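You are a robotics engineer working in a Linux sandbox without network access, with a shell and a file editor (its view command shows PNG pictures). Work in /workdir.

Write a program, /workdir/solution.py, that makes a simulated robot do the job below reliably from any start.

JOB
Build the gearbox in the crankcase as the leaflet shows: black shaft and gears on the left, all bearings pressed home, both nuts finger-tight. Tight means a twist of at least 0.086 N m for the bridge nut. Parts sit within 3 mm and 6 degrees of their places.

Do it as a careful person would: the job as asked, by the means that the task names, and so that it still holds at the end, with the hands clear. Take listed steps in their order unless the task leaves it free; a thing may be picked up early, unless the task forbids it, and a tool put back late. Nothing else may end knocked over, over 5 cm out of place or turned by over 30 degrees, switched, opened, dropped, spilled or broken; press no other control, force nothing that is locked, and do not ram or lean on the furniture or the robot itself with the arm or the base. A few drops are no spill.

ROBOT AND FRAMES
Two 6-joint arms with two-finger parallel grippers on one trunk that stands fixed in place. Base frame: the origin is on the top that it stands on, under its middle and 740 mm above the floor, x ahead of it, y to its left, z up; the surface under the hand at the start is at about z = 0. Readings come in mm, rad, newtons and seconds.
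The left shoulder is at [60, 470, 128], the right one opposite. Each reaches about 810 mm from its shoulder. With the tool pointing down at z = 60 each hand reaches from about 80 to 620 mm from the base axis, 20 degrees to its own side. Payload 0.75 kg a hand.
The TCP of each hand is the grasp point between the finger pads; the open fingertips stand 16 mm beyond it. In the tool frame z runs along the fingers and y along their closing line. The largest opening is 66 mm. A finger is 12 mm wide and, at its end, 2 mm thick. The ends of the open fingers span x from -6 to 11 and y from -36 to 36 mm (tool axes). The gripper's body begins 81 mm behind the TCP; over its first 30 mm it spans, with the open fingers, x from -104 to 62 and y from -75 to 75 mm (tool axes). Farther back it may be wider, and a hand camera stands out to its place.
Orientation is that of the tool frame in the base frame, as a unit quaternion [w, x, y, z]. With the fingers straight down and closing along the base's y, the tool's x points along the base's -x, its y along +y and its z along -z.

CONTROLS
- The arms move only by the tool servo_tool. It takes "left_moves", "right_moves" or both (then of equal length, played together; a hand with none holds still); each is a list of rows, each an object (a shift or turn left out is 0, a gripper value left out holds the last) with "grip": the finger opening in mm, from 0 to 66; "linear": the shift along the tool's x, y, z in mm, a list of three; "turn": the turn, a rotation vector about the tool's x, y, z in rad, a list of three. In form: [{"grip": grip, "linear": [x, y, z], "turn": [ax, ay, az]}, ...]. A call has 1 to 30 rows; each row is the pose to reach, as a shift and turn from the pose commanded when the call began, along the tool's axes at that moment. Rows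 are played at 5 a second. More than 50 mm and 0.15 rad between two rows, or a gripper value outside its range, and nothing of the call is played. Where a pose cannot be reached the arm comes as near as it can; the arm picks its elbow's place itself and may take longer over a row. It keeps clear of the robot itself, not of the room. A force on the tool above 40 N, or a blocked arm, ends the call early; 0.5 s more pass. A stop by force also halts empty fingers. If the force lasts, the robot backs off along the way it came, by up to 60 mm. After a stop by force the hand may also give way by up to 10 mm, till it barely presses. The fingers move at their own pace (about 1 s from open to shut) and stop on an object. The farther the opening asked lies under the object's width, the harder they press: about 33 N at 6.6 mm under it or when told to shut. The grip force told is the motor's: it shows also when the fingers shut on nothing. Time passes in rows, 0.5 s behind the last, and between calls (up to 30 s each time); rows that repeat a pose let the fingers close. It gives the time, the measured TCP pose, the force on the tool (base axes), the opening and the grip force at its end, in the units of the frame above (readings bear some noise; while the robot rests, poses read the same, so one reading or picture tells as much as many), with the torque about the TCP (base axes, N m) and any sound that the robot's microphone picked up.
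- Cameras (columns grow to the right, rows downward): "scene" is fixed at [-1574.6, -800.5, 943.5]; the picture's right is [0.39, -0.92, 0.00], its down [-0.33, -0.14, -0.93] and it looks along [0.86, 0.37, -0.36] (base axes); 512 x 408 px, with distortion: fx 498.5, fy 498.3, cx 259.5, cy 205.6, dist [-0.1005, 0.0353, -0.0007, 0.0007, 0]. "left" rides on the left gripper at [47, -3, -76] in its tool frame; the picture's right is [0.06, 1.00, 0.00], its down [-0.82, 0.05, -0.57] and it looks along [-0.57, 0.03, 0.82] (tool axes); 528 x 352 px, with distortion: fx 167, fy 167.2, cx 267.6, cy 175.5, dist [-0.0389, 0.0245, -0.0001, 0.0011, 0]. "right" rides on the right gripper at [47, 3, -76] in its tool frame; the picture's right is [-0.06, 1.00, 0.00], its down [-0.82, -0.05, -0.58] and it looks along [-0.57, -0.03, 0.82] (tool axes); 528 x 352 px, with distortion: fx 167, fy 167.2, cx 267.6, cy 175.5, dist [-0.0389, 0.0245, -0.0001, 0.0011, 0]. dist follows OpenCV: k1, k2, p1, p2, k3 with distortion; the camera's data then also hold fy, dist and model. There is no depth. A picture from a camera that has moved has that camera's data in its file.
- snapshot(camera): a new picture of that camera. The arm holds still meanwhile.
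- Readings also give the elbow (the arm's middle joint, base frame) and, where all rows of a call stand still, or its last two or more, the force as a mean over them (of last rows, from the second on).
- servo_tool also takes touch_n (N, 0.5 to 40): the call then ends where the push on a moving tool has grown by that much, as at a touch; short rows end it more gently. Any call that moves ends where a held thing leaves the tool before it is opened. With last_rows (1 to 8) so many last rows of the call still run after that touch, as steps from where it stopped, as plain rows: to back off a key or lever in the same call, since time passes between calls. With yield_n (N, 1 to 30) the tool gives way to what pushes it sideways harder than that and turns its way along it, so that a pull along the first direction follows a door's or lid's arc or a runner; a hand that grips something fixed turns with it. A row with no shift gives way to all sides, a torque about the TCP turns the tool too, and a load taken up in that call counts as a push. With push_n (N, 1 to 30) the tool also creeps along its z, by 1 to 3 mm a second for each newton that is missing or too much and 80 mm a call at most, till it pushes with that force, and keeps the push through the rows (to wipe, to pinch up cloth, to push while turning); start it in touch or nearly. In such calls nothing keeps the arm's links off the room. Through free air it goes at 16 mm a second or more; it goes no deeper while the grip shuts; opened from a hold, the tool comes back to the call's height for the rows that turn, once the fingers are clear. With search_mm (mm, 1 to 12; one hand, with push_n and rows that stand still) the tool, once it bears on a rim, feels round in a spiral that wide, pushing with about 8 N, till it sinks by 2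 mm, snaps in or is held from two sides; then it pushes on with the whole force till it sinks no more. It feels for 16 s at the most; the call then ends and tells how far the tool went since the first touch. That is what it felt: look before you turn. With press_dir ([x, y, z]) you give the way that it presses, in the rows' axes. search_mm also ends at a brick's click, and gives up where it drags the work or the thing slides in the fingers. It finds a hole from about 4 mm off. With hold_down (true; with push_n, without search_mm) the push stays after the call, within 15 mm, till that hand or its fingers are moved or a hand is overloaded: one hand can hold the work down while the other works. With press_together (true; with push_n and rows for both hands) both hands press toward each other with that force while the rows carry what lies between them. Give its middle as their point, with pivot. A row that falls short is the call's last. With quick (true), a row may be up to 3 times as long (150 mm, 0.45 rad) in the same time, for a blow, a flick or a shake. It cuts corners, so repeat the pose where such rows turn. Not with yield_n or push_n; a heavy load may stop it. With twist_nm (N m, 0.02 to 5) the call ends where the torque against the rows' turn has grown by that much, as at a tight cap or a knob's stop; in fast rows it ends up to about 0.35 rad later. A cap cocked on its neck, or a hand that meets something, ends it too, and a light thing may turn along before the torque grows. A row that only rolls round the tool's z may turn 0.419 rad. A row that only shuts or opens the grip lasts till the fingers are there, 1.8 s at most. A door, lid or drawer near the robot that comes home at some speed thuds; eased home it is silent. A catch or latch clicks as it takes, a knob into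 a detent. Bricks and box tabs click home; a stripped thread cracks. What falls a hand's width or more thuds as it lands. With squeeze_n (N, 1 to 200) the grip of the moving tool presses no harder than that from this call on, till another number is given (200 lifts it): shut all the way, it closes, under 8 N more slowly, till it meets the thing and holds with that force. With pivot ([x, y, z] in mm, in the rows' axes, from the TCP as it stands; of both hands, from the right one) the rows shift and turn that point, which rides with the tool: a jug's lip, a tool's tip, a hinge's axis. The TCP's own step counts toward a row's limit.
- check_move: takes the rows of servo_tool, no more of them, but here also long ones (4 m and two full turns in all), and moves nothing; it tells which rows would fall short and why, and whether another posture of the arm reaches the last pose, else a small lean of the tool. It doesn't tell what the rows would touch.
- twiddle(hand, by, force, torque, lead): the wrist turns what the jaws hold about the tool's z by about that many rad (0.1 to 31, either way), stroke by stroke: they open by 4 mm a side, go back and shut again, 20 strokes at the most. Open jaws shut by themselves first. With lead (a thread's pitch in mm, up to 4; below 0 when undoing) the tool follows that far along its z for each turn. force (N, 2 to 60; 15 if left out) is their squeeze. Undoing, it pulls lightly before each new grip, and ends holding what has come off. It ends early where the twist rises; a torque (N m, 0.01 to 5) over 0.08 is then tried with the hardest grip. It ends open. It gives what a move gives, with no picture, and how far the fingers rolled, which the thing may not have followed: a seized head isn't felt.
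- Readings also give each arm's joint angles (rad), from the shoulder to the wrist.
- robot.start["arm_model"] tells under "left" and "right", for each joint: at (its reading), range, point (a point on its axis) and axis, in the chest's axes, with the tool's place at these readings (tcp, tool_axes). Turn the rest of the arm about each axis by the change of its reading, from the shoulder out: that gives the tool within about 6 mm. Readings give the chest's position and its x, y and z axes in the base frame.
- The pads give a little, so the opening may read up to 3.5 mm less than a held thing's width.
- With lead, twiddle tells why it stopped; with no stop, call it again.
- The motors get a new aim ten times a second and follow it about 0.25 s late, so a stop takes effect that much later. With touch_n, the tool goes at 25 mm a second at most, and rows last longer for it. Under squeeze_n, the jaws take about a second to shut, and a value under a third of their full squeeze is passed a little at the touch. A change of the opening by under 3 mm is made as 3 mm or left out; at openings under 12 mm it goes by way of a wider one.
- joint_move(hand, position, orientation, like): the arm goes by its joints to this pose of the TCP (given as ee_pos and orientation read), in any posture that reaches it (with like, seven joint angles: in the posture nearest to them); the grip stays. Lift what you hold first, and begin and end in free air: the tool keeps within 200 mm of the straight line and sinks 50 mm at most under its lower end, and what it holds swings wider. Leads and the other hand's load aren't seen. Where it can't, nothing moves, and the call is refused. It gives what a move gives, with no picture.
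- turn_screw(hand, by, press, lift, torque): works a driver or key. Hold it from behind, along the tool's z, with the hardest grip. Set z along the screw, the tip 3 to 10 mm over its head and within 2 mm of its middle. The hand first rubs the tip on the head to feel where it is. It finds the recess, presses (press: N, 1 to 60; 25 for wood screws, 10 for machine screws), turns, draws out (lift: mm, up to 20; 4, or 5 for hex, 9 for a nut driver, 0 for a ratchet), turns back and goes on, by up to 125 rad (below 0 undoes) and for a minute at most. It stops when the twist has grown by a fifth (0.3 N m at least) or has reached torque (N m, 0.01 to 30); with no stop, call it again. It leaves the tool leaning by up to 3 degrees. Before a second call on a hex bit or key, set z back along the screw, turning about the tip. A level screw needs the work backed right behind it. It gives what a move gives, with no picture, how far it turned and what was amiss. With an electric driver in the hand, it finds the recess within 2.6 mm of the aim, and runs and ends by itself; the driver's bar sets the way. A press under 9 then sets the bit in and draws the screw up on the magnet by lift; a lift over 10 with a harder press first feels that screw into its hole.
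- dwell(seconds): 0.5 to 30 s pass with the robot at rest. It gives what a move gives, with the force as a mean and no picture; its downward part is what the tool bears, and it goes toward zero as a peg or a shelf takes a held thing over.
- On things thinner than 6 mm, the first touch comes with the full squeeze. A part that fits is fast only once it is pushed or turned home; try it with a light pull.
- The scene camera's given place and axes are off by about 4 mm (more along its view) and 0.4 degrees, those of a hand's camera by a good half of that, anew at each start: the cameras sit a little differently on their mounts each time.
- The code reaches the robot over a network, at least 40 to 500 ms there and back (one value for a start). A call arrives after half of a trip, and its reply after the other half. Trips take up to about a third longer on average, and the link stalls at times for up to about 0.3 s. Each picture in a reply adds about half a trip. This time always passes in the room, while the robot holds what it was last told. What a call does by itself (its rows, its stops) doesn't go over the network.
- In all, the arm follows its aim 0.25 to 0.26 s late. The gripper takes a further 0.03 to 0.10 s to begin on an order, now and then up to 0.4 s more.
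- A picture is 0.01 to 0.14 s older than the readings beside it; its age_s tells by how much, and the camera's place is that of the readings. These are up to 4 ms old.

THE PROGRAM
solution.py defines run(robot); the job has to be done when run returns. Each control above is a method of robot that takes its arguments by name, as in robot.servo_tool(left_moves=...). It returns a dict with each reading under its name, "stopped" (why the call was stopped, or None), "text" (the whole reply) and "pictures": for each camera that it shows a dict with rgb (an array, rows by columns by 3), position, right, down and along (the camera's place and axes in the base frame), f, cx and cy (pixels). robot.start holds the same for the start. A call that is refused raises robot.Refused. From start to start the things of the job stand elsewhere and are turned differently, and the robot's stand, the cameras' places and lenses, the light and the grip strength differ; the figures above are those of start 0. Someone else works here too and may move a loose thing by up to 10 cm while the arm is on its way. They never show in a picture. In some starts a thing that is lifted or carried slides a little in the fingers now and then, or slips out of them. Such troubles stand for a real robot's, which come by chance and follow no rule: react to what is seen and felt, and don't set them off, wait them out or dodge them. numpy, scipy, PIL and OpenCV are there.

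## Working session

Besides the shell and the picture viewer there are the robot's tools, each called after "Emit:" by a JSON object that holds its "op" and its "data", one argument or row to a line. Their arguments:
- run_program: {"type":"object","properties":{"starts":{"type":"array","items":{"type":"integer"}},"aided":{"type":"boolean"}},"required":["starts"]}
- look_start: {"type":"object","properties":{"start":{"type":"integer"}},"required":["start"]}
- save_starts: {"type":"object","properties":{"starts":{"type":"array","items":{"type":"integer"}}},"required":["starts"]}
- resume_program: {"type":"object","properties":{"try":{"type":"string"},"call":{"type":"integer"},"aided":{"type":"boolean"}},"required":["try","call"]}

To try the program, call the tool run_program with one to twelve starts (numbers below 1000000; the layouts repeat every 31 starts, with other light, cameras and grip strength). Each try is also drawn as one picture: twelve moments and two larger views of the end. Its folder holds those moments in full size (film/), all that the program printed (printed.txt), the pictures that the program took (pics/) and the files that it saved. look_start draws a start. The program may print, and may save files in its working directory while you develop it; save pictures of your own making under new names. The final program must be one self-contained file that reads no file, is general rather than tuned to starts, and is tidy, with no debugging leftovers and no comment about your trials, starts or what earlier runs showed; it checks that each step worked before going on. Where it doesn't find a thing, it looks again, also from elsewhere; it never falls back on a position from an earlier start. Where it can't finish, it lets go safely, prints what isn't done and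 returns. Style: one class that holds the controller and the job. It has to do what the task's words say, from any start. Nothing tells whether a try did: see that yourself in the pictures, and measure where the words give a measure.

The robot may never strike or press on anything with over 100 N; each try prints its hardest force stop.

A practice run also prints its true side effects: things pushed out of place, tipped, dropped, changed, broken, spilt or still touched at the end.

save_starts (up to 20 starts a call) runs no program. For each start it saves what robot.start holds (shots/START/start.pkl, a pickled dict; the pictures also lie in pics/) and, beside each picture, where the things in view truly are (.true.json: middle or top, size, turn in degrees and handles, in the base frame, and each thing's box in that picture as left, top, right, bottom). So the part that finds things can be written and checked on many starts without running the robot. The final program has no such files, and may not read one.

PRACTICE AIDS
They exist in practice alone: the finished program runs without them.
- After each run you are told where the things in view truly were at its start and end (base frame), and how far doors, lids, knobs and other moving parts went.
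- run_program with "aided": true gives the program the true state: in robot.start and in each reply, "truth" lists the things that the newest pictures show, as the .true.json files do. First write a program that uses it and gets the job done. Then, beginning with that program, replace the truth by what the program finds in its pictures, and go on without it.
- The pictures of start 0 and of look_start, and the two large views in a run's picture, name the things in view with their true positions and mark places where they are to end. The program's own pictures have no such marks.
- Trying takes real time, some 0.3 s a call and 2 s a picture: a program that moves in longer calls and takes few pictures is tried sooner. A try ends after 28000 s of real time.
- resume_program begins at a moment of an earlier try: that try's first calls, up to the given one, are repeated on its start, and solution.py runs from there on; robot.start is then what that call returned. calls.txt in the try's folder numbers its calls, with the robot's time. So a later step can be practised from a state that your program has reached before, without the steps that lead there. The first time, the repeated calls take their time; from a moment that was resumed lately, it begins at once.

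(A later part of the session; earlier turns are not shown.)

```bash
cd /workdir; cat src/10* src/20* src/22* src/25*
```

```text
"""Builds the gearbox of the leaflet with two soft arms and their hand cameras.

The arms first calibrate themselves on the crankcase's bolt holes and on the parts that lie on the
bench. Each part is then found, picked up, measured in the fingers, brought to its place and checked.
Lengths are in mm; a pose is a 4 x 4 matrix in the base frame.
"""
from itertools import islice, product
from types import SimpleNamespace as Record

import cv2
import numpy as np
from scipy import ndimage
from scipy.spatial import ConvexHull
from scipy.spatial.transform import Rotation

X, Y, Z = np.eye(3)
DOWN = np.diag([-1.0, 1.0, -1.0])

# The robot.
JOINTS = [0, 1, 3, 4, 5, 6]
DEAD_BAND = np.array([2.2, 11.0, 5.5, 1.0, 1.3, 1.3]) / 1000
STILL = np.array([.5, .7, .7, 1.3, 1.3, 3.0]) / 1000
REVERSAL = .003
STIFFNESS = np.array([43, 265, 227, 78, 37, 10.4]) * 1000
CALIBRATION_SPREAD = np.array([6, 6, 4, .008, .008] + [.05] * 6 + [2.5] * 3 + [.005] * 3)
CONTACT, BEARING, LAG = 8.0, 5.0, 2.0
WRIST, REACH = 200.0, 575.0
TIP, PAD_X = 16.0, 3.0
OPEN, SHUT = 66.0, 2.0
FINGER = np.array([(x, y, z) for z, xs, ys in ((16, (-3, 9), (0, 2.5)), (0, (-9, 13), (1.5, 8)),
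                                               (-47, (-27, 27), (7, 26)), (-75, (-21, 21), (7, 26)))
                   for x in xs for y in ys], float)
BODY = np.array([(x, y, -92, 19) for x in (-19, 4) for y in (-60, -40, -20, 0, 20, 40, 60)]
                + [(-60, 0, -118, 27), (-91, 0, -118, 27), (52, 0, -84, 15)]
                + [(0, 0, z, 44) for z in (-135, -168, -200)], float)
MARGIN, HOVER = 18.0, 35.0
PROBES = [(0, 0), (0, 0), (1, 0), (-1, 0), (0, 1), (0, -1), (2, 0), (-2, 0),
          (1.2, 1.2), (-1.2, -1.2), (1.2, -1.2), (-1.2, 1.2)]
ROUTE_HEIGHTS = (75, 150, 190)
LEANS = (.1, .3, .5, .7, .85, 1.0, 1.15, 1.3, 1.45, 1.6, 1.9, 2.5, -.15, -.35, -.8, -1.3, -1.6, -1.9)
SIDE_LEAN = .95
TWISTS = [.09 * count * way for count in range(1, 7) for way in (1, -1)]
SPLINES = np.array([12.5, 11, 9.8, 8.6])
ATTEMPTS = 12
MAP_STEP, VOXEL = 2.0, 2.5

# Stands of the left hand for the survey, at the crankcase and over the bench: x, y, yaw, lean and roll.
CASE_STANDS = [(20, 50, -.4, .1, 0), (40, 30, -1.6, 0, -.15), (-10, 20, .5, .25, .1), (10, 0, 1.6, 0, .15),
               (50, 70, -.9, .35, -.1), (0, 40, 2.4, .1, -.1)]
BENCH_STANDS = [(200, 130, -2.9, .1, 0), (190, 260, -2.6, .1, .1), (290, 280, -.9, -.1, 0), (390, 260, .5, .1, -.1),
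                (420, 330, -.4, .2, .1), (400, 420, 1.5, 0, -.1), (440, 520, .2, .15, 0), (320, 440, 2.4, .15, .1),
                (250, 590, 2.3, .1, 0), (300, 400, -1.7, .1, -.1), (220, 310, 2.8, .1, 0),
                (130, 270, 2.9, .1, 0), (120, 170, -2.3, .1, -.1)]

# How far a part may be from where it is thought to be: shifts and turns.
FLAT, ASKEW, SAME = (3, 3, .1, .002, .002, .1), (3, 3, 3, .1, .1, .1), (.2, .2, .1, .002, .002, .003)
IN_HAND, SHAFT_IN_HAND = (.5, .25, .5, .01, .05, .01), (.5, .25, .5, .01, .013, .01)
ON_AXIS, ANYHOW = (.3, .3, 2, .02, .02, .1), (5, 5, 5, .4, .4, .4)

# The crankcase in its own frame: the origin is on the bench, midway between the two seats.
BOLT_HOLES = np.array([[-57.44, 82.94], [-59.05, -10.28], [-45.32, -98.83], [45.74, -98.47], [64.94, -12.23],
                       [148.95, -2.72], [134.92, 80.09], [81.12, 96.39], [26.31, 103.8]])
CASE_WALL = np.array([(-59, 80), (-59, -75), (-48, -97), (-30, -104), (32, -104), (50, -96), (60, -75), (60, -14),
                      (100, -23), (130, -17), (150, -2), (160, 32), (150, 60), (135, 80), (135, 109), (80, 109),
                      (81, 80), (66, 72), (50, 95), (26, 104), (-30, 104), (-48, 96)])
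CASE_AHEAD = 280.0
RIM_Z, FLOOR_Z, PLATE_Z = 45.4, 30.0, 22.0
CASE_SLABS = [(0, 0, PLATE_Z, 2, 132, 224), (0, 0, FLOOR_Z, 20, 80, 168),
              (107, 88, FLOOR_Z, 2, 55, 42), (70, 30, FLOOR_Z, 2, 30, 80)]
SEAT_X, SEAT_Y, SEAT_Z = .25, 20.58, 38.5
CRANK, CRANK_HOLE = (107, 30, SEAT_Z), 15.0
STUD_Y, STUD_Z, PILLAR_Z = 82.3, 124.0, 100.0
BOARD_HOLE, BOARD_FOOT = 35.0, 7.5
PITCH, TORQUE, STROKE = 1.25, .13, 5.0

# The far side of the bench, where the leaflet stands and leans back.
FAR_BENCH = np.stack(np.meshgrid(np.arange(440, 720, 10), np.arange(-715, 720, 10), [0.0], indexing="ij"), -1)[:, :, 0]
LEAFLET_LEAN = .38

# Colours against the bench: log brightness, log red over green, log blue over green.
HOLE, SHADE = (-.7, .03, .03), (-.1, 0, 0)
STEEL, WHITE, BLACK = (.3, .12, .13), (.6, .12, .13), (-.7, .1, .1)
RED, YELLOW, BLUE = (-.1, .8, .1), (.25, .3, -.62), (0, -.22, .52)
STEEL_TEETH, BLACK_TEETH = (-.12, .07, .06), (-.55, .05, .05)
BENCH_TINT, DARK_TINT = [((-.6, -.06, -.06), (.4, .06, .06))], [((-9, -9, .03), (-.3, 9, 9))]
STEEL_TINT, WOOD_TINT = [((-.5, .05, -.02), (9, .4, .4))], [((-.4, .25, -9), (9, 9, -.08))]
PALE_TINT, BRASS_TINT = [((-.6, .06, -9), (9, 9, 9))], [((-.8, .05, -9), (9, 9, .03))]
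BLACK_TINT, ANY_TINT = [((-9, -9, -9), (-.45, 9, 9)), ((-9, 0, .04), (-.25, 9, 9))], [(-9, 9)]
COLOUR_WEIGHT, EDGE_AXES = np.float32([1, 2, 2]), np.float32([(.33, .33, .33), (3, -3, 0), (0, -3, 3)]).T
REDNESS, YELLOWNESS, BLUENESS = (1, -1, 0), (.5, .5, -1), (-1, 0, 1)
LIGHT, DARK = (.33, .33, .33), (-.33, -.33, -.33)


def unit(vector):
    return vector / np.linalg.norm(vector, axis=-1, keepdims=True)


def turn(vector):
    return cv2.Rodrigues(np.asarray(vector, float))[0]


def turn_vector(matrix):
    return Rotation.from_matrix(matrix).as_rotvec()


def pose(position=(0, 0, 0), axes=np.eye(3)):
    result = np.eye(4)
    result[:3, :3], result[:3, 3] = axes, position
    return result


def square(axes):
    u, _, vt = np.linalg.svd(np.array(axes, float).T)
    return u @ vt


def invert(frame):
    return pose(-frame[:3, 3] @ frame[:3, :3], frame[:3, :3].T)


def carry(frame, points):
    return np.asarray(points, float) @ frame[:3, :3].T + frame[:3, 3]


def shifted(frame, shift):
    return pose(frame[:3, 3] + shift, frame[:3, :3])


def nudged(frame, twist):
    """The frame, shifted by twist[:3] and turned about its own origin by twist[3:] (base axes)."""
    return pose(frame[:3, 3] + twist[:3], turn(twist[3:]) @ frame[:3, :3])


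def difference(goal, frame):
    return np.r_[goal[:3, 3] - frame[:3, 3], turn_vector(goal[:3, :3] @ frame[:3, :3].T)]


def tool_pose(position, yaw, lean=0.0):
    """Fingers down, the camera looking along yaw; a positive lean points the fingers that way, too."""
    return pose(position, turn(Z * yaw) @ turn(-Y * lean) @ DOWN)


def wrap(angle, period=2 * np.pi):
    return (angle + period / 2) % period - period / 2


def circle(count):
    angles = np.arange(count) * 2 * np.pi / count
    return np.c_[np.cos(angles), np.sin(angles), np.zeros(count)]


def grid(centre, half, step):
    steps = np.arange(-round(half / step), round(half / step) + 1) * step
    return np.asarray(centre, float) + np.stack(np.meshgrid(steps, steps, [0.0], indexing="ij"), -1)[:, :, 0]


def chain(arm, angles):
    """The tool's pose at these joint angles, and each joint's axis and a point on it."""
    rotation, shift, axes, points = np.eye(3), np.zeros(3), [], []
    for axis, point, angle in zip(arm.axes, arm.points, angles - arm.zero):
        axes.append(rotation @ axis)
        points.append(rotation @ point + shift)
        rotation = rotation @ turn(axis * angle)
        shift = points[-1] - rotation @ point
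    return pose(shift, rotation) @ arm.tool, np.array(axes), np.array(points)


def twists(axes, points, at):
    return np.c_[np.cross(axes, at - points), axes].T


def solve_chain(arm, goal, angles):
    """The joint angles near the given ones that reach the goal, or None."""
    angles = np.array(angles, float)
    for _ in range(25):
        tool, axes, points = chain(arm, angles)
        error = difference(goal, tool)
        if np.abs(error[:3]).max() < .005 and np.abs(error[3:]).max() < 2e-5:
            return angles
        step = np.linalg.lstsq(twists(axes, points, tool[:3, 3]), error, rcond=None)[0]
        angles += step / max(1, np.abs(step).max() / .5)
    return None


def mounting(arm):
    """Where the arm's foot truly stands, against where it is said to."""
    tilt = turn(np.r_[arm.calibration[3:5], 0])
    return pose(arm.calibration[:3] + arm.shoulder - tilt @ arm.shoulder, tilt)


def true_tool(arm, angles):
    return mounting(arm) @ chain(arm, angles + arm.calibration[5:11])[0]


def true_mount(arm):
    return arm.mount @ pose(arm.calibration[11:14], turn(arm.calibration[14:]))


def true_camera(arm, angles):
    """The hand camera's pose, and how it moves with each figure of the calibration."""
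    foot = mounting(arm)
    tool, axes, points = chain(arm, angles + arm.calibration[5:11])
    camera = foot @ tool @ true_mount(arm)
    slopes = np.zeros((6, len(arm.calibration)))
    slopes[:3, :3] = np.eye(3)
    slopes[:, 3:5] = twists(np.eye(3)[:2], carry(foot, arm.shoulder), camera[:3, 3])
    slopes[:, 5:11] = twists(axes @ foot[:3, :3].T, carry(foot, points), camera[:3, 3])
    slopes[:3, 11:14] = slopes[3:, 14:] = camera[:3, :3]
    return camera, slopes


def joint_angles(arm, goal, stretch=0.0):
    """The readings at which the tool truly has this pose, or None where it is out of the arm's easy reach."""
    goal = invert(mounting(arm)) @ goal
    wrist = carry(goal, -WRIST * Z) - arm.shoulder
    if np.linalg.norm(wrist) > REACH + stretch:
        return None
    seed = np.array([np.arctan2(wrist[1], wrist[0]) * arm.axes[0, 2], .2, 1.3, 0, 1.6, 0])
    tool, axes, _ = chain(arm, seed)
    seed[5] = np.arctan2(np.cross(tool[:3, 1], goal[:3, 1]) @ axes[5], tool[:3, 1] @ goal[:3, 1])
    angles = solve_chain(arm, goal, seed)
    if angles is None:
        return None
    angles -= arm.calibration[5:11]
    room = np.minimum(angles - arm.limits[:, 0], arm.limits[:, 1] - angles)
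    return angles if room.min() > .14 - stretch / 150 else None


def rows_between(arm, start, goal, stride):
    """How many rows a move between two sets of joint angles needs."""
    tools = [chain(arm, angles)[0] for angles in np.linspace(start, goal, 5)]
    steps = np.array([difference(after, before) for before, after in zip(tools, tools[1:])]) * 4
    return 1 + int(max(np.linalg.norm(steps[:, :3], axis=1).max() / stride,
                       np.linalg.norm(steps[:, 3:], axis=1).max() / .135))


def strain(arm, angles):
    """Grows as the arm stretches and its wrist twists, where it moves less exactly."""
    wrist = chain(arm, angles)[2][4] - arm.shoulder
    return (max(0, np.linalg.norm(wrist) - 440) / 90) ** 2 + .08 * angles[5] ** 2 + .3 * angles[3] ** 2


def heading(frame):
    return np.arctan2(frame[1, 0], frame[0, 0])


def tilt_of(frame):
    return np.arccos(np.clip(frame[2, 2], -1, 1))


def lies(frame):
    return frame[2, 2] < .7


def opening(site):
    return min(OPEN, PARTS[site.name].width + (7 if site.slant else 12))


def loop(corners, step):
    """Points at even steps round an anticlockwise polygon, and their outward normals."""
    corners = np.r_[corners, corners[:1]]
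    along = np.r_[0, np.cumsum(np.linalg.norm(np.diff(corners, axis=0), axis=1))]
    marks = np.linspace(0, along[-1], int(along[-1] / step), endpoint=False) + step / 2
    before, after = (np.array([np.interp(marks + lead, along, axis) for axis in corners.T]).T for lead in (-.2, .2))
    return np.c_[(before + after) / 2, np.cross(unit(after - before), Z)]


def bridge_face():
    centres = np.outer((SEAT_Y, -SEAT_Y, STUD_Y, -STUD_Y), X)
    rims = np.vstack([centre + circle(48) * radius for centre, radius in zip(centres, (20.7, 20.7, 11, 11))])
    holes = [centre + circle(48) * radius for centre, radius in zip(centres, (14, 14, 4.1, 4.1))]
    return np.vstack([loop(rims[ConvexHull(rims[:, :2]).vertices], 5)] + [loop(hole[::-1], 2.5) for hole in holes])


def sprocket_face():
    angles = np.arange(260) * 2 * np.pi / 260
    return loop(circle(260) * (30 - 7.3 * np.abs(np.sin(6.5 * angles)))[:, None] - 4 * Z, 2.3)


def kind_of(profile, width, depth, count=1, length=0.0, bands=None, rings=(), tint=ANY_TINT, bore=0.0, face=None,
            wall=0.0, pad=PAD_X, sure=.9, proof=.42):
    """profile: (radius, depth under the top) at the end of each section; length draws it out sideways.
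    width, depth and pad: where the fingertips grip it. bands: the top face's colours out to each radius.
    rings: the colour axis and radii of its clearest bands. tint: the ranges of its colours.
    face: a plate's outline, and wall: its thickness. sure: the score from which a silhouette is taken for it.
    proof: the share of its outline that has to show in its place."""
    return Record(profile=profile, radius=max(profile)[0], height=profile[-1][1], width=width, depth=depth,
                  count=count, length=length, bands=bands, rings=rings, tint=tint, bore=bore, face=face, wall=wall,
                  pad=pad, sure=sure, proof=proof)


def bearing(radius, height, depth, seal, axis, inner, outer):
    return kind_of([(radius, height)], 2 * radius, depth, 2, rings=[(axis, inner, outer)],
                   bands=[(5.8, HOLE), (inner, STEEL), (outer, seal), (radius, STEEL)])


def gear(radius, body, paint, axis, inner, outer):
    bands = [(8.6, HOLE), (inner, body), (outer, paint), (radius, BLACK_TEETH if body == BLACK else STEEL_TEETH)]
    rings = [(axis, inner, outer)] + [(axis, 8.6, outer)] * (paint == WHITE)
    return kind_of([(radius, 12)], 2 * radius, 8, bands=bands, rings=rings)


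PARTS = {
    "large bearing": bearing(16, 10, 5.5, BLACK, DARK, 9.6, 13.23),
    "small bearing": bearing(14, 8, 4.5, RED, REDNESS, 8.19, 12.5),
    "white gear": gear(30.5, STEEL, WHITE, LIGHT, 21.6, 26.18),
    "red silver gear": gear(27, STEEL, RED, REDNESS, 18.11, 22.68),
    "red black gear": gear(17.3, BLACK, RED, REDNESS, 10.25, 13.43),
    "yellow silver gear": gear(24.5, STEEL, YELLOW, YELLOWNESS, 15.56, 19.78),
    "yellow black gear": gear(20, BLACK, YELLOW, YELLOWNESS, 10.89, 15.75),
    "blue silver gear": gear(21.7, STEEL, BLUE, BLUENESS, 13.08, 17.04),
    "blue black gear": gear(22.5, BLACK, BLUE, BLUENESS, 13.32, 18.45),
    "spacer": kind_of([(11.3, .6), (12, 7.4), (11.3, 8)], 24, 5, 2, bore=8.7, tint=BRASS_TINT, sure=.84),
    "sprocket": kind_of([(10, 4), (29.8, 12)], 59, 9, face=sprocket_face(), wall=6, tint=BRASS_TINT, pad=1),
    "nut": kind_of([(6.3, .7), (6.8, 8.2), (8.3, 10)], 13.5, 5, 2, bore=3.8, tint=DARK_TINT, pad=0, sure=1),
    "bridge": kind_of([(20.5, 10)], 41, 7, length=145, tint=STEEL_TINT, face=bridge_face()),
    "board": kind_of([(22, 16)], 44, 0, length=84, tint=WOOD_TINT, wall=16,
                     face=loop(np.array([(60, 22, 0), (-60, 22, 0), (-60, -22, 0), (60, -22, 0)]), 4)),
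    "main shaft": kind_of([(4.7, .9), (5.9, 15), (7.4, 16), (8.3, 60), (12.7, 71.3), (10.5, 74.5), (5.8, 83)], 17, 38,
                          tint=BLACK_TINT, sure=1, proof=.6),
    "output shaft": kind_of([(3.8, 2), (5.8, 28.7), (7.5, 29.8), (8.45, 85.5), (10.5, 88.5), (6, 97)], 17, 46,
                            tint=PALE_TINT),
}
RINGED = [name for name in PARTS if PARTS[name].rings]
SHAPED = ["board", "bridge", "sprocket", "main shaft", "output shaft", "spacer", "nut"]


def step_of(name, y, top, mouth, over=0.0, floor=None, depth=None, release=.5, slack=LAG, mesh=-9.0, stuck=5.0,
            askew=.3, leans=(0, .15, .3, .45), upright=4, relay=7, probe=(1.3, 1.3)):
    """y and top: the part's place in the crankcase. mouth: the height at which its foot meets what takes it.
    over: what it has to be carried over. floor: what the fingertips stay over. depth: how deep they grip it.
    release and slack: how far over its place it is let go. mesh: from this height down, teeth may stop it.
    leans: the tool's; upright and relay: the costs of leaning and of setting it down on the way.
    probe: the steps, across and along the fingers' closing line, by which its place is felt for."""
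    kind = PARTS[name]
    return Record(name=name, place=pose((SEAT_X, y, top), turn(Z * np.pi / 2)), entry=mouth + kind.height - top,
                  rise=max(mouth + 6, over) + kind.height + 12 - top, floor=floor, depth=depth or kind.depth,
                  slant=False, release=release, slack=slack, stuck=stuck, askew=askew, begun=False, probe=probe,
                  mesh=mesh, leans=leans, upright=upright, relay=relay)


def leaflet_steps():
    """The steps of the leaflet, in its order."""
    ends = {-SEAT_Y: 128.5, SEAT_Y: 114.5}
    gears = [("white gear", -SEAT_Y, 55)] + [(f"{colour} {body} gear", y, top)
                                             for colour, top in (("red", 67), ("yellow", 79), ("blue", 91))
                                             for body, y in (("silver", -SEAT_Y), ("black", SEAT_Y))]
    pressed = {"depth": 3.7, "leans": (0, .1, .2, .3), "upright": 30, "probe": (.65, .65)}
    tall = {"leans": (0, .15, .3, .45, .6, .75, .9, 1.0), "upright": 1, "relay": 20, "probe": (2.6, 1.6)}
    return ([step_of("large bearing", y, 40, SEAT_Z, floor=SEAT_Z, slack=1.3, stuck=3.8, askew=.11, **pressed)
             for y in ends]
            + [step_of(name, y, ends[y], 40, 50, slack=3.5, **tall)
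               for name, y in zip(("output shaft", "main shaft"), ends)]
            + [step_of(name, y, top, 99.5, ends[y], mesh=14) for name, y, top in gears]
            + [step_of("spacer", y, 99, 99.5, ends[y]) for y in ends]
            + [step_of("bridge", 0, 110, STUD_Z, max(ends.values()))]
            + [step_of("small bearing", y, 112, ends[y], floor=110, slack=4, stuck=7.5, **pressed) for y in ends]
            + [step_of("nut", y, 120, STUD_Z, release=8.5, slack=2.5, stuck=11, leans=(0,)) for y in (-STUD_Y, STUD_Y)]
            + [step_of("sprocket", -SEAT_Y, 124, ends[-SEAT_Y], leans=(0,), probe=(.8, .8))])


def thing_of(name, frame, floor=None, rise=HOVER, slant=False, vague=False):
    """A part where it lies. floor: what the fingertips stay over. rise: how far it has to be lifted.
    slant: whether the hand comes and goes along its own axis, to get under what overhangs.
    vague: whether its outline does not show there, so that it may lie the other way round."""
    return Record(name=name, frame=frame, floor=floor, rise=rise, slant=slant, vague=vague)


def solid(frame, radius, height, length=0.0, width=0.0):
    """A body under the frame's origin: an upright cylinder, drawn out along x by length and along y by width."""
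    return np.r_[invert(frame @ pose(-Z * height / 2))[:3].ravel(), length / 2, width / 2, height / 2, radius]


def sections(kind):
    """(radius, top, bottom) of each section of a part, as depths under its top."""
    return [(radius, top, bottom) for (_, top), (radius, bottom) in zip([(0, 0)] + kind.profile, kind.profile)]


def solids_of(kind, frame):
    return [solid(frame @ pose(-Z * top), radius, bottom - top, kind.length) for radius, top, bottom in sections(kind)]


def case_solids(case):
    """The crankcase's wall, its floor, and what stands on them."""
    posts = [(x, y, RIM_Z, 7) for x, y in BOLT_HOLES] + [(*CRANK[:2], FLOOR_Z, 50), (*CRANK, 29)]
    for side in (1, -1):
        posts += [(0, side * SEAT_Y, SEAT_Z - 3, 20), (0, side * STUD_Y, PILLAR_Z, 10), (0, side * STUD_Y, STUD_Z, 4)]
    found = [solid(case @ pose((x, y, top)), radius, top) for x, y, top, radius in posts]
    found += [solid(case @ pose((x, y, top)), radius, top, *size) for x, y, top, radius, *size in CASE_SLABS]
    for start, end in zip(CASE_WALL, np.roll(CASE_WALL, 1, 0)):
        frame = pose((*(start + end) / 2, RIM_Z), turn(Z * np.arctan2(*(end - start)[::-1])))
        found.append(solid(case @ frame, 3.5, RIM_Z, np.linalg.norm(end - start)))
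    return found


def posts_of(case):
    """The tops of the two shafts and the two studs."""
    return carry(case, [(0, y, STUD_Z) for y in (-STUD_Y, -SEAT_Y, SEAT_Y, STUD_Y)])


def gaps_from(points, solids):
    """For each solid, the points' distances from it."""
    frames = solids[:, :12].reshape(-1, 3, 4)
    over = np.abs(frames[..., :3] @ points.reshape(-1, 3).T + frames[..., 3:]) - solids[:, 12:15, None]
    aside, above = np.hypot(*np.maximum(over[:, :2], 0).transpose(1, 0, 2)) - solids[:, 15:], over[:, 2]
    gaps = np.hypot(np.maximum(aside, 0), np.maximum(above, 0)) + np.minimum(np.maximum(aside, above), 0)
    return gaps.reshape(len(solids), *points.shape[:-1])


def gaps_to(points, solids):
    """Each point's distance from the nearest solid."""
    return gaps_from(points, np.asarray(solids)).min(0)


def clearance(balls, solids):
    """The least gap between balls (x, y, z, radius) and solids."""
    return (gaps_to(balls[:, :3], solids) - balls[:, 3]).min()


def middle(kind, frame):
    return carry(frame, -Z * kind.height / 2)


def lowest(kind, frame):
    """The height of a part's lowest point."""
    drop = max(depth * frame[2, 2] + radius * np.hypot(*frame[2, :2])
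               for radius, *ends in sections(kind) for depth in ends)
    return frame[2, 3] - drop - abs(frame[2, 0]) * kind.length / 2


def resting(kind, point, yaw=0.0, tilt=0.0):
    """The pose of a part whose middle is over the point and whose lowest point is level with it."""
    frame = pose(point, turn(Z * yaw) @ turn(Y * tilt)) @ pose(Z * kind.height / 2)
    return shifted(frame, Z * (point[2] - lowest(kind, frame)))


def side_tilt(kind):
    """The tilt at which a part lies on its side."""
    return min(np.radians(range(75, 106)), key=lambda tilt: middle(kind, resting(kind, 0 * Z, 0, tilt))[2])


def reversible(kind):
    return kind.profile[0][0] == kind.profile[-1][0]


def righted(kind, frame):
    """The same pose of a part, given with the upper face as its top if both are alike, and with a level y axis."""
    centre = pose(middle(kind, frame), frame[:3, :3])
    if reversible(kind) and frame[2, 2] < 0:
        centre = centre @ pose(axes=turn(X * np.pi))
    if not kind.length:
        centre[:3, :3] = turn(Z * np.arctan2(centre[1, 2], centre[0, 2])) @ turn(Y * tilt_of(centre))
    return centre @ pose(Z * kind.height / 2)


def bedded(kind, point, yaw, solids):
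    """The lowest pose of a shaft that lies over a point of the crankcase's floor, across whatever stands there."""
    frames = [resting(kind, (*point[:2], FLOOR_Z + up), yaw, side_tilt(kind) + tilt)
              for up in range(0, 20, 2) for tilt in (0, .1, -.1, .2, -.2)]
    return min(frames, key=lambda frame: middle(kind, frame)[2]
               - 3 * min(0, 2 + clearance(carry_balls(frame, balls_of(kind)), solids)))


def stances(kind):
    """All the ways in which a part may be turned, as poses with its middle at the origin."""
    step = min(.4, 9 / np.hypot(kind.radius + kind.length / 2, kind.height / 2))
    if kind.length:
        angles = product(np.arange(0, 3.1, step), (0, .2, -.2), (0, .4, -.4))
    else:
        most = np.pi / 2 if reversible(kind) else np.pi
        angles = [(yaw, tilt, 0) for tilt in np.linspace(0, most, 1 + round(most / step))
                  for yaw in np.linspace(0, 2 * np.pi, max(1, round(2 * np.pi * np.sin(tilt) / step)), endpoint=False)]
    return [pose(axes=Rotation.from_euler("ZYX", turns).as_matrix()) @ pose(Z * kind.height / 2) for turns in angles]


def fingers(width):
    """The corners of the two fingers in the tool's frame."""
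    one = FINGER + Y * width / 2
    return np.array([one, one * (1, -1, 1)])


def tip_height(tool, width):
    return carry(tool, fingers(width))[..., 2].min()


def grip_pose(kind, frame, yaw, way, floor=None):
    """The tool's pose with the pads on a part's axis, and how far it had to be raised to keep them off the floor."""
    tool = frame @ tool_pose(-Z * way.depth, yaw, way.lean) @ pose((-kind.pad, 0, -TIP))
    lift = (floor or max(0, lowest(kind, frame))) + 1.5 - tip_height(tool, kind.width)
    return shifted(tool, Z * max(lift, -3 if lies(frame) else 0)), max(lift, 0)


def offset_of(step, frame):
    """A part's pose against the step's place, or None where it is not on the way into it."""
    offset = invert(step.frame) @ frame
    aside = np.hypot(*middle(PARTS[step.name], offset)[:2])
    return offset if aside < 3 and -3 < offset[2, 3] < step.entry + 4 else None


def toppled(thing):
    """Whether a part that is to lie flat is on its side or its head."""
    return lies(thing.frame) and "shaft" not in thing.name


def way_out(site, tool):
    """The direction in which a part is lifted from its site."""
    return -tool[:3, 2] / max(.6, -tool[2, 2]) if site.slant else Z


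def carry_balls(frame, balls):
    return np.c_[carry(frame, balls[:, :3]), balls[:, 3]]


def hand_balls(width):
    """Balls that fill the gripper, in the tool's frame."""
    cuts, balls = FINGER.reshape(-1, 4, 3)[::-1], []
    for z in (15, 10, 4, -4, -14, -28, -44, -62):
        x0, y0, x1, y1 = (np.interp(z, cuts[:, 0, 2], cuts[:, corner, axis]) for corner in (0, 3) for axis in (0, 1))
        radius = (y1 - y0) / 2
        balls += [(x, side * (width + y0 + y1) / 2, z, radius)
                  for x in np.linspace(x0 + radius, x1 - radius, 4) for side in (1, -1)]
    return np.r_[balls, BODY]


def balls_of(kind):
    """Balls that fill a part, in its own frame."""
    balls = []
    for radius, top, bottom in sections(kind):
        size = min(radius, (bottom - top) / 2)
        balls += [(*(point + (x, 0, -depth)), size) for point in circle(12 if size < radius else 1) * (radius - size)
                  for x in np.linspace(-kind.length / 2, kind.length / 2, 1 + int(kind.length / 20))
                  for depth in np.linspace(top + size, bottom - size, 1 + int((bottom - top) / 13))]
    return np.array(balls)


def arm_balls(arm, angles, hand):
    """The hand's balls and those of the forearm, in the base frame."""
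    tool, _, points = chain(arm, angles + arm.calibration[5:11])
    forearm = np.c_[np.linspace(points[2], points[4], 6)[1:-1], np.full(4, 40.0)]
    return carry_balls(mounting(arm), np.r_[carry_balls(tool, hand), forearm])
```

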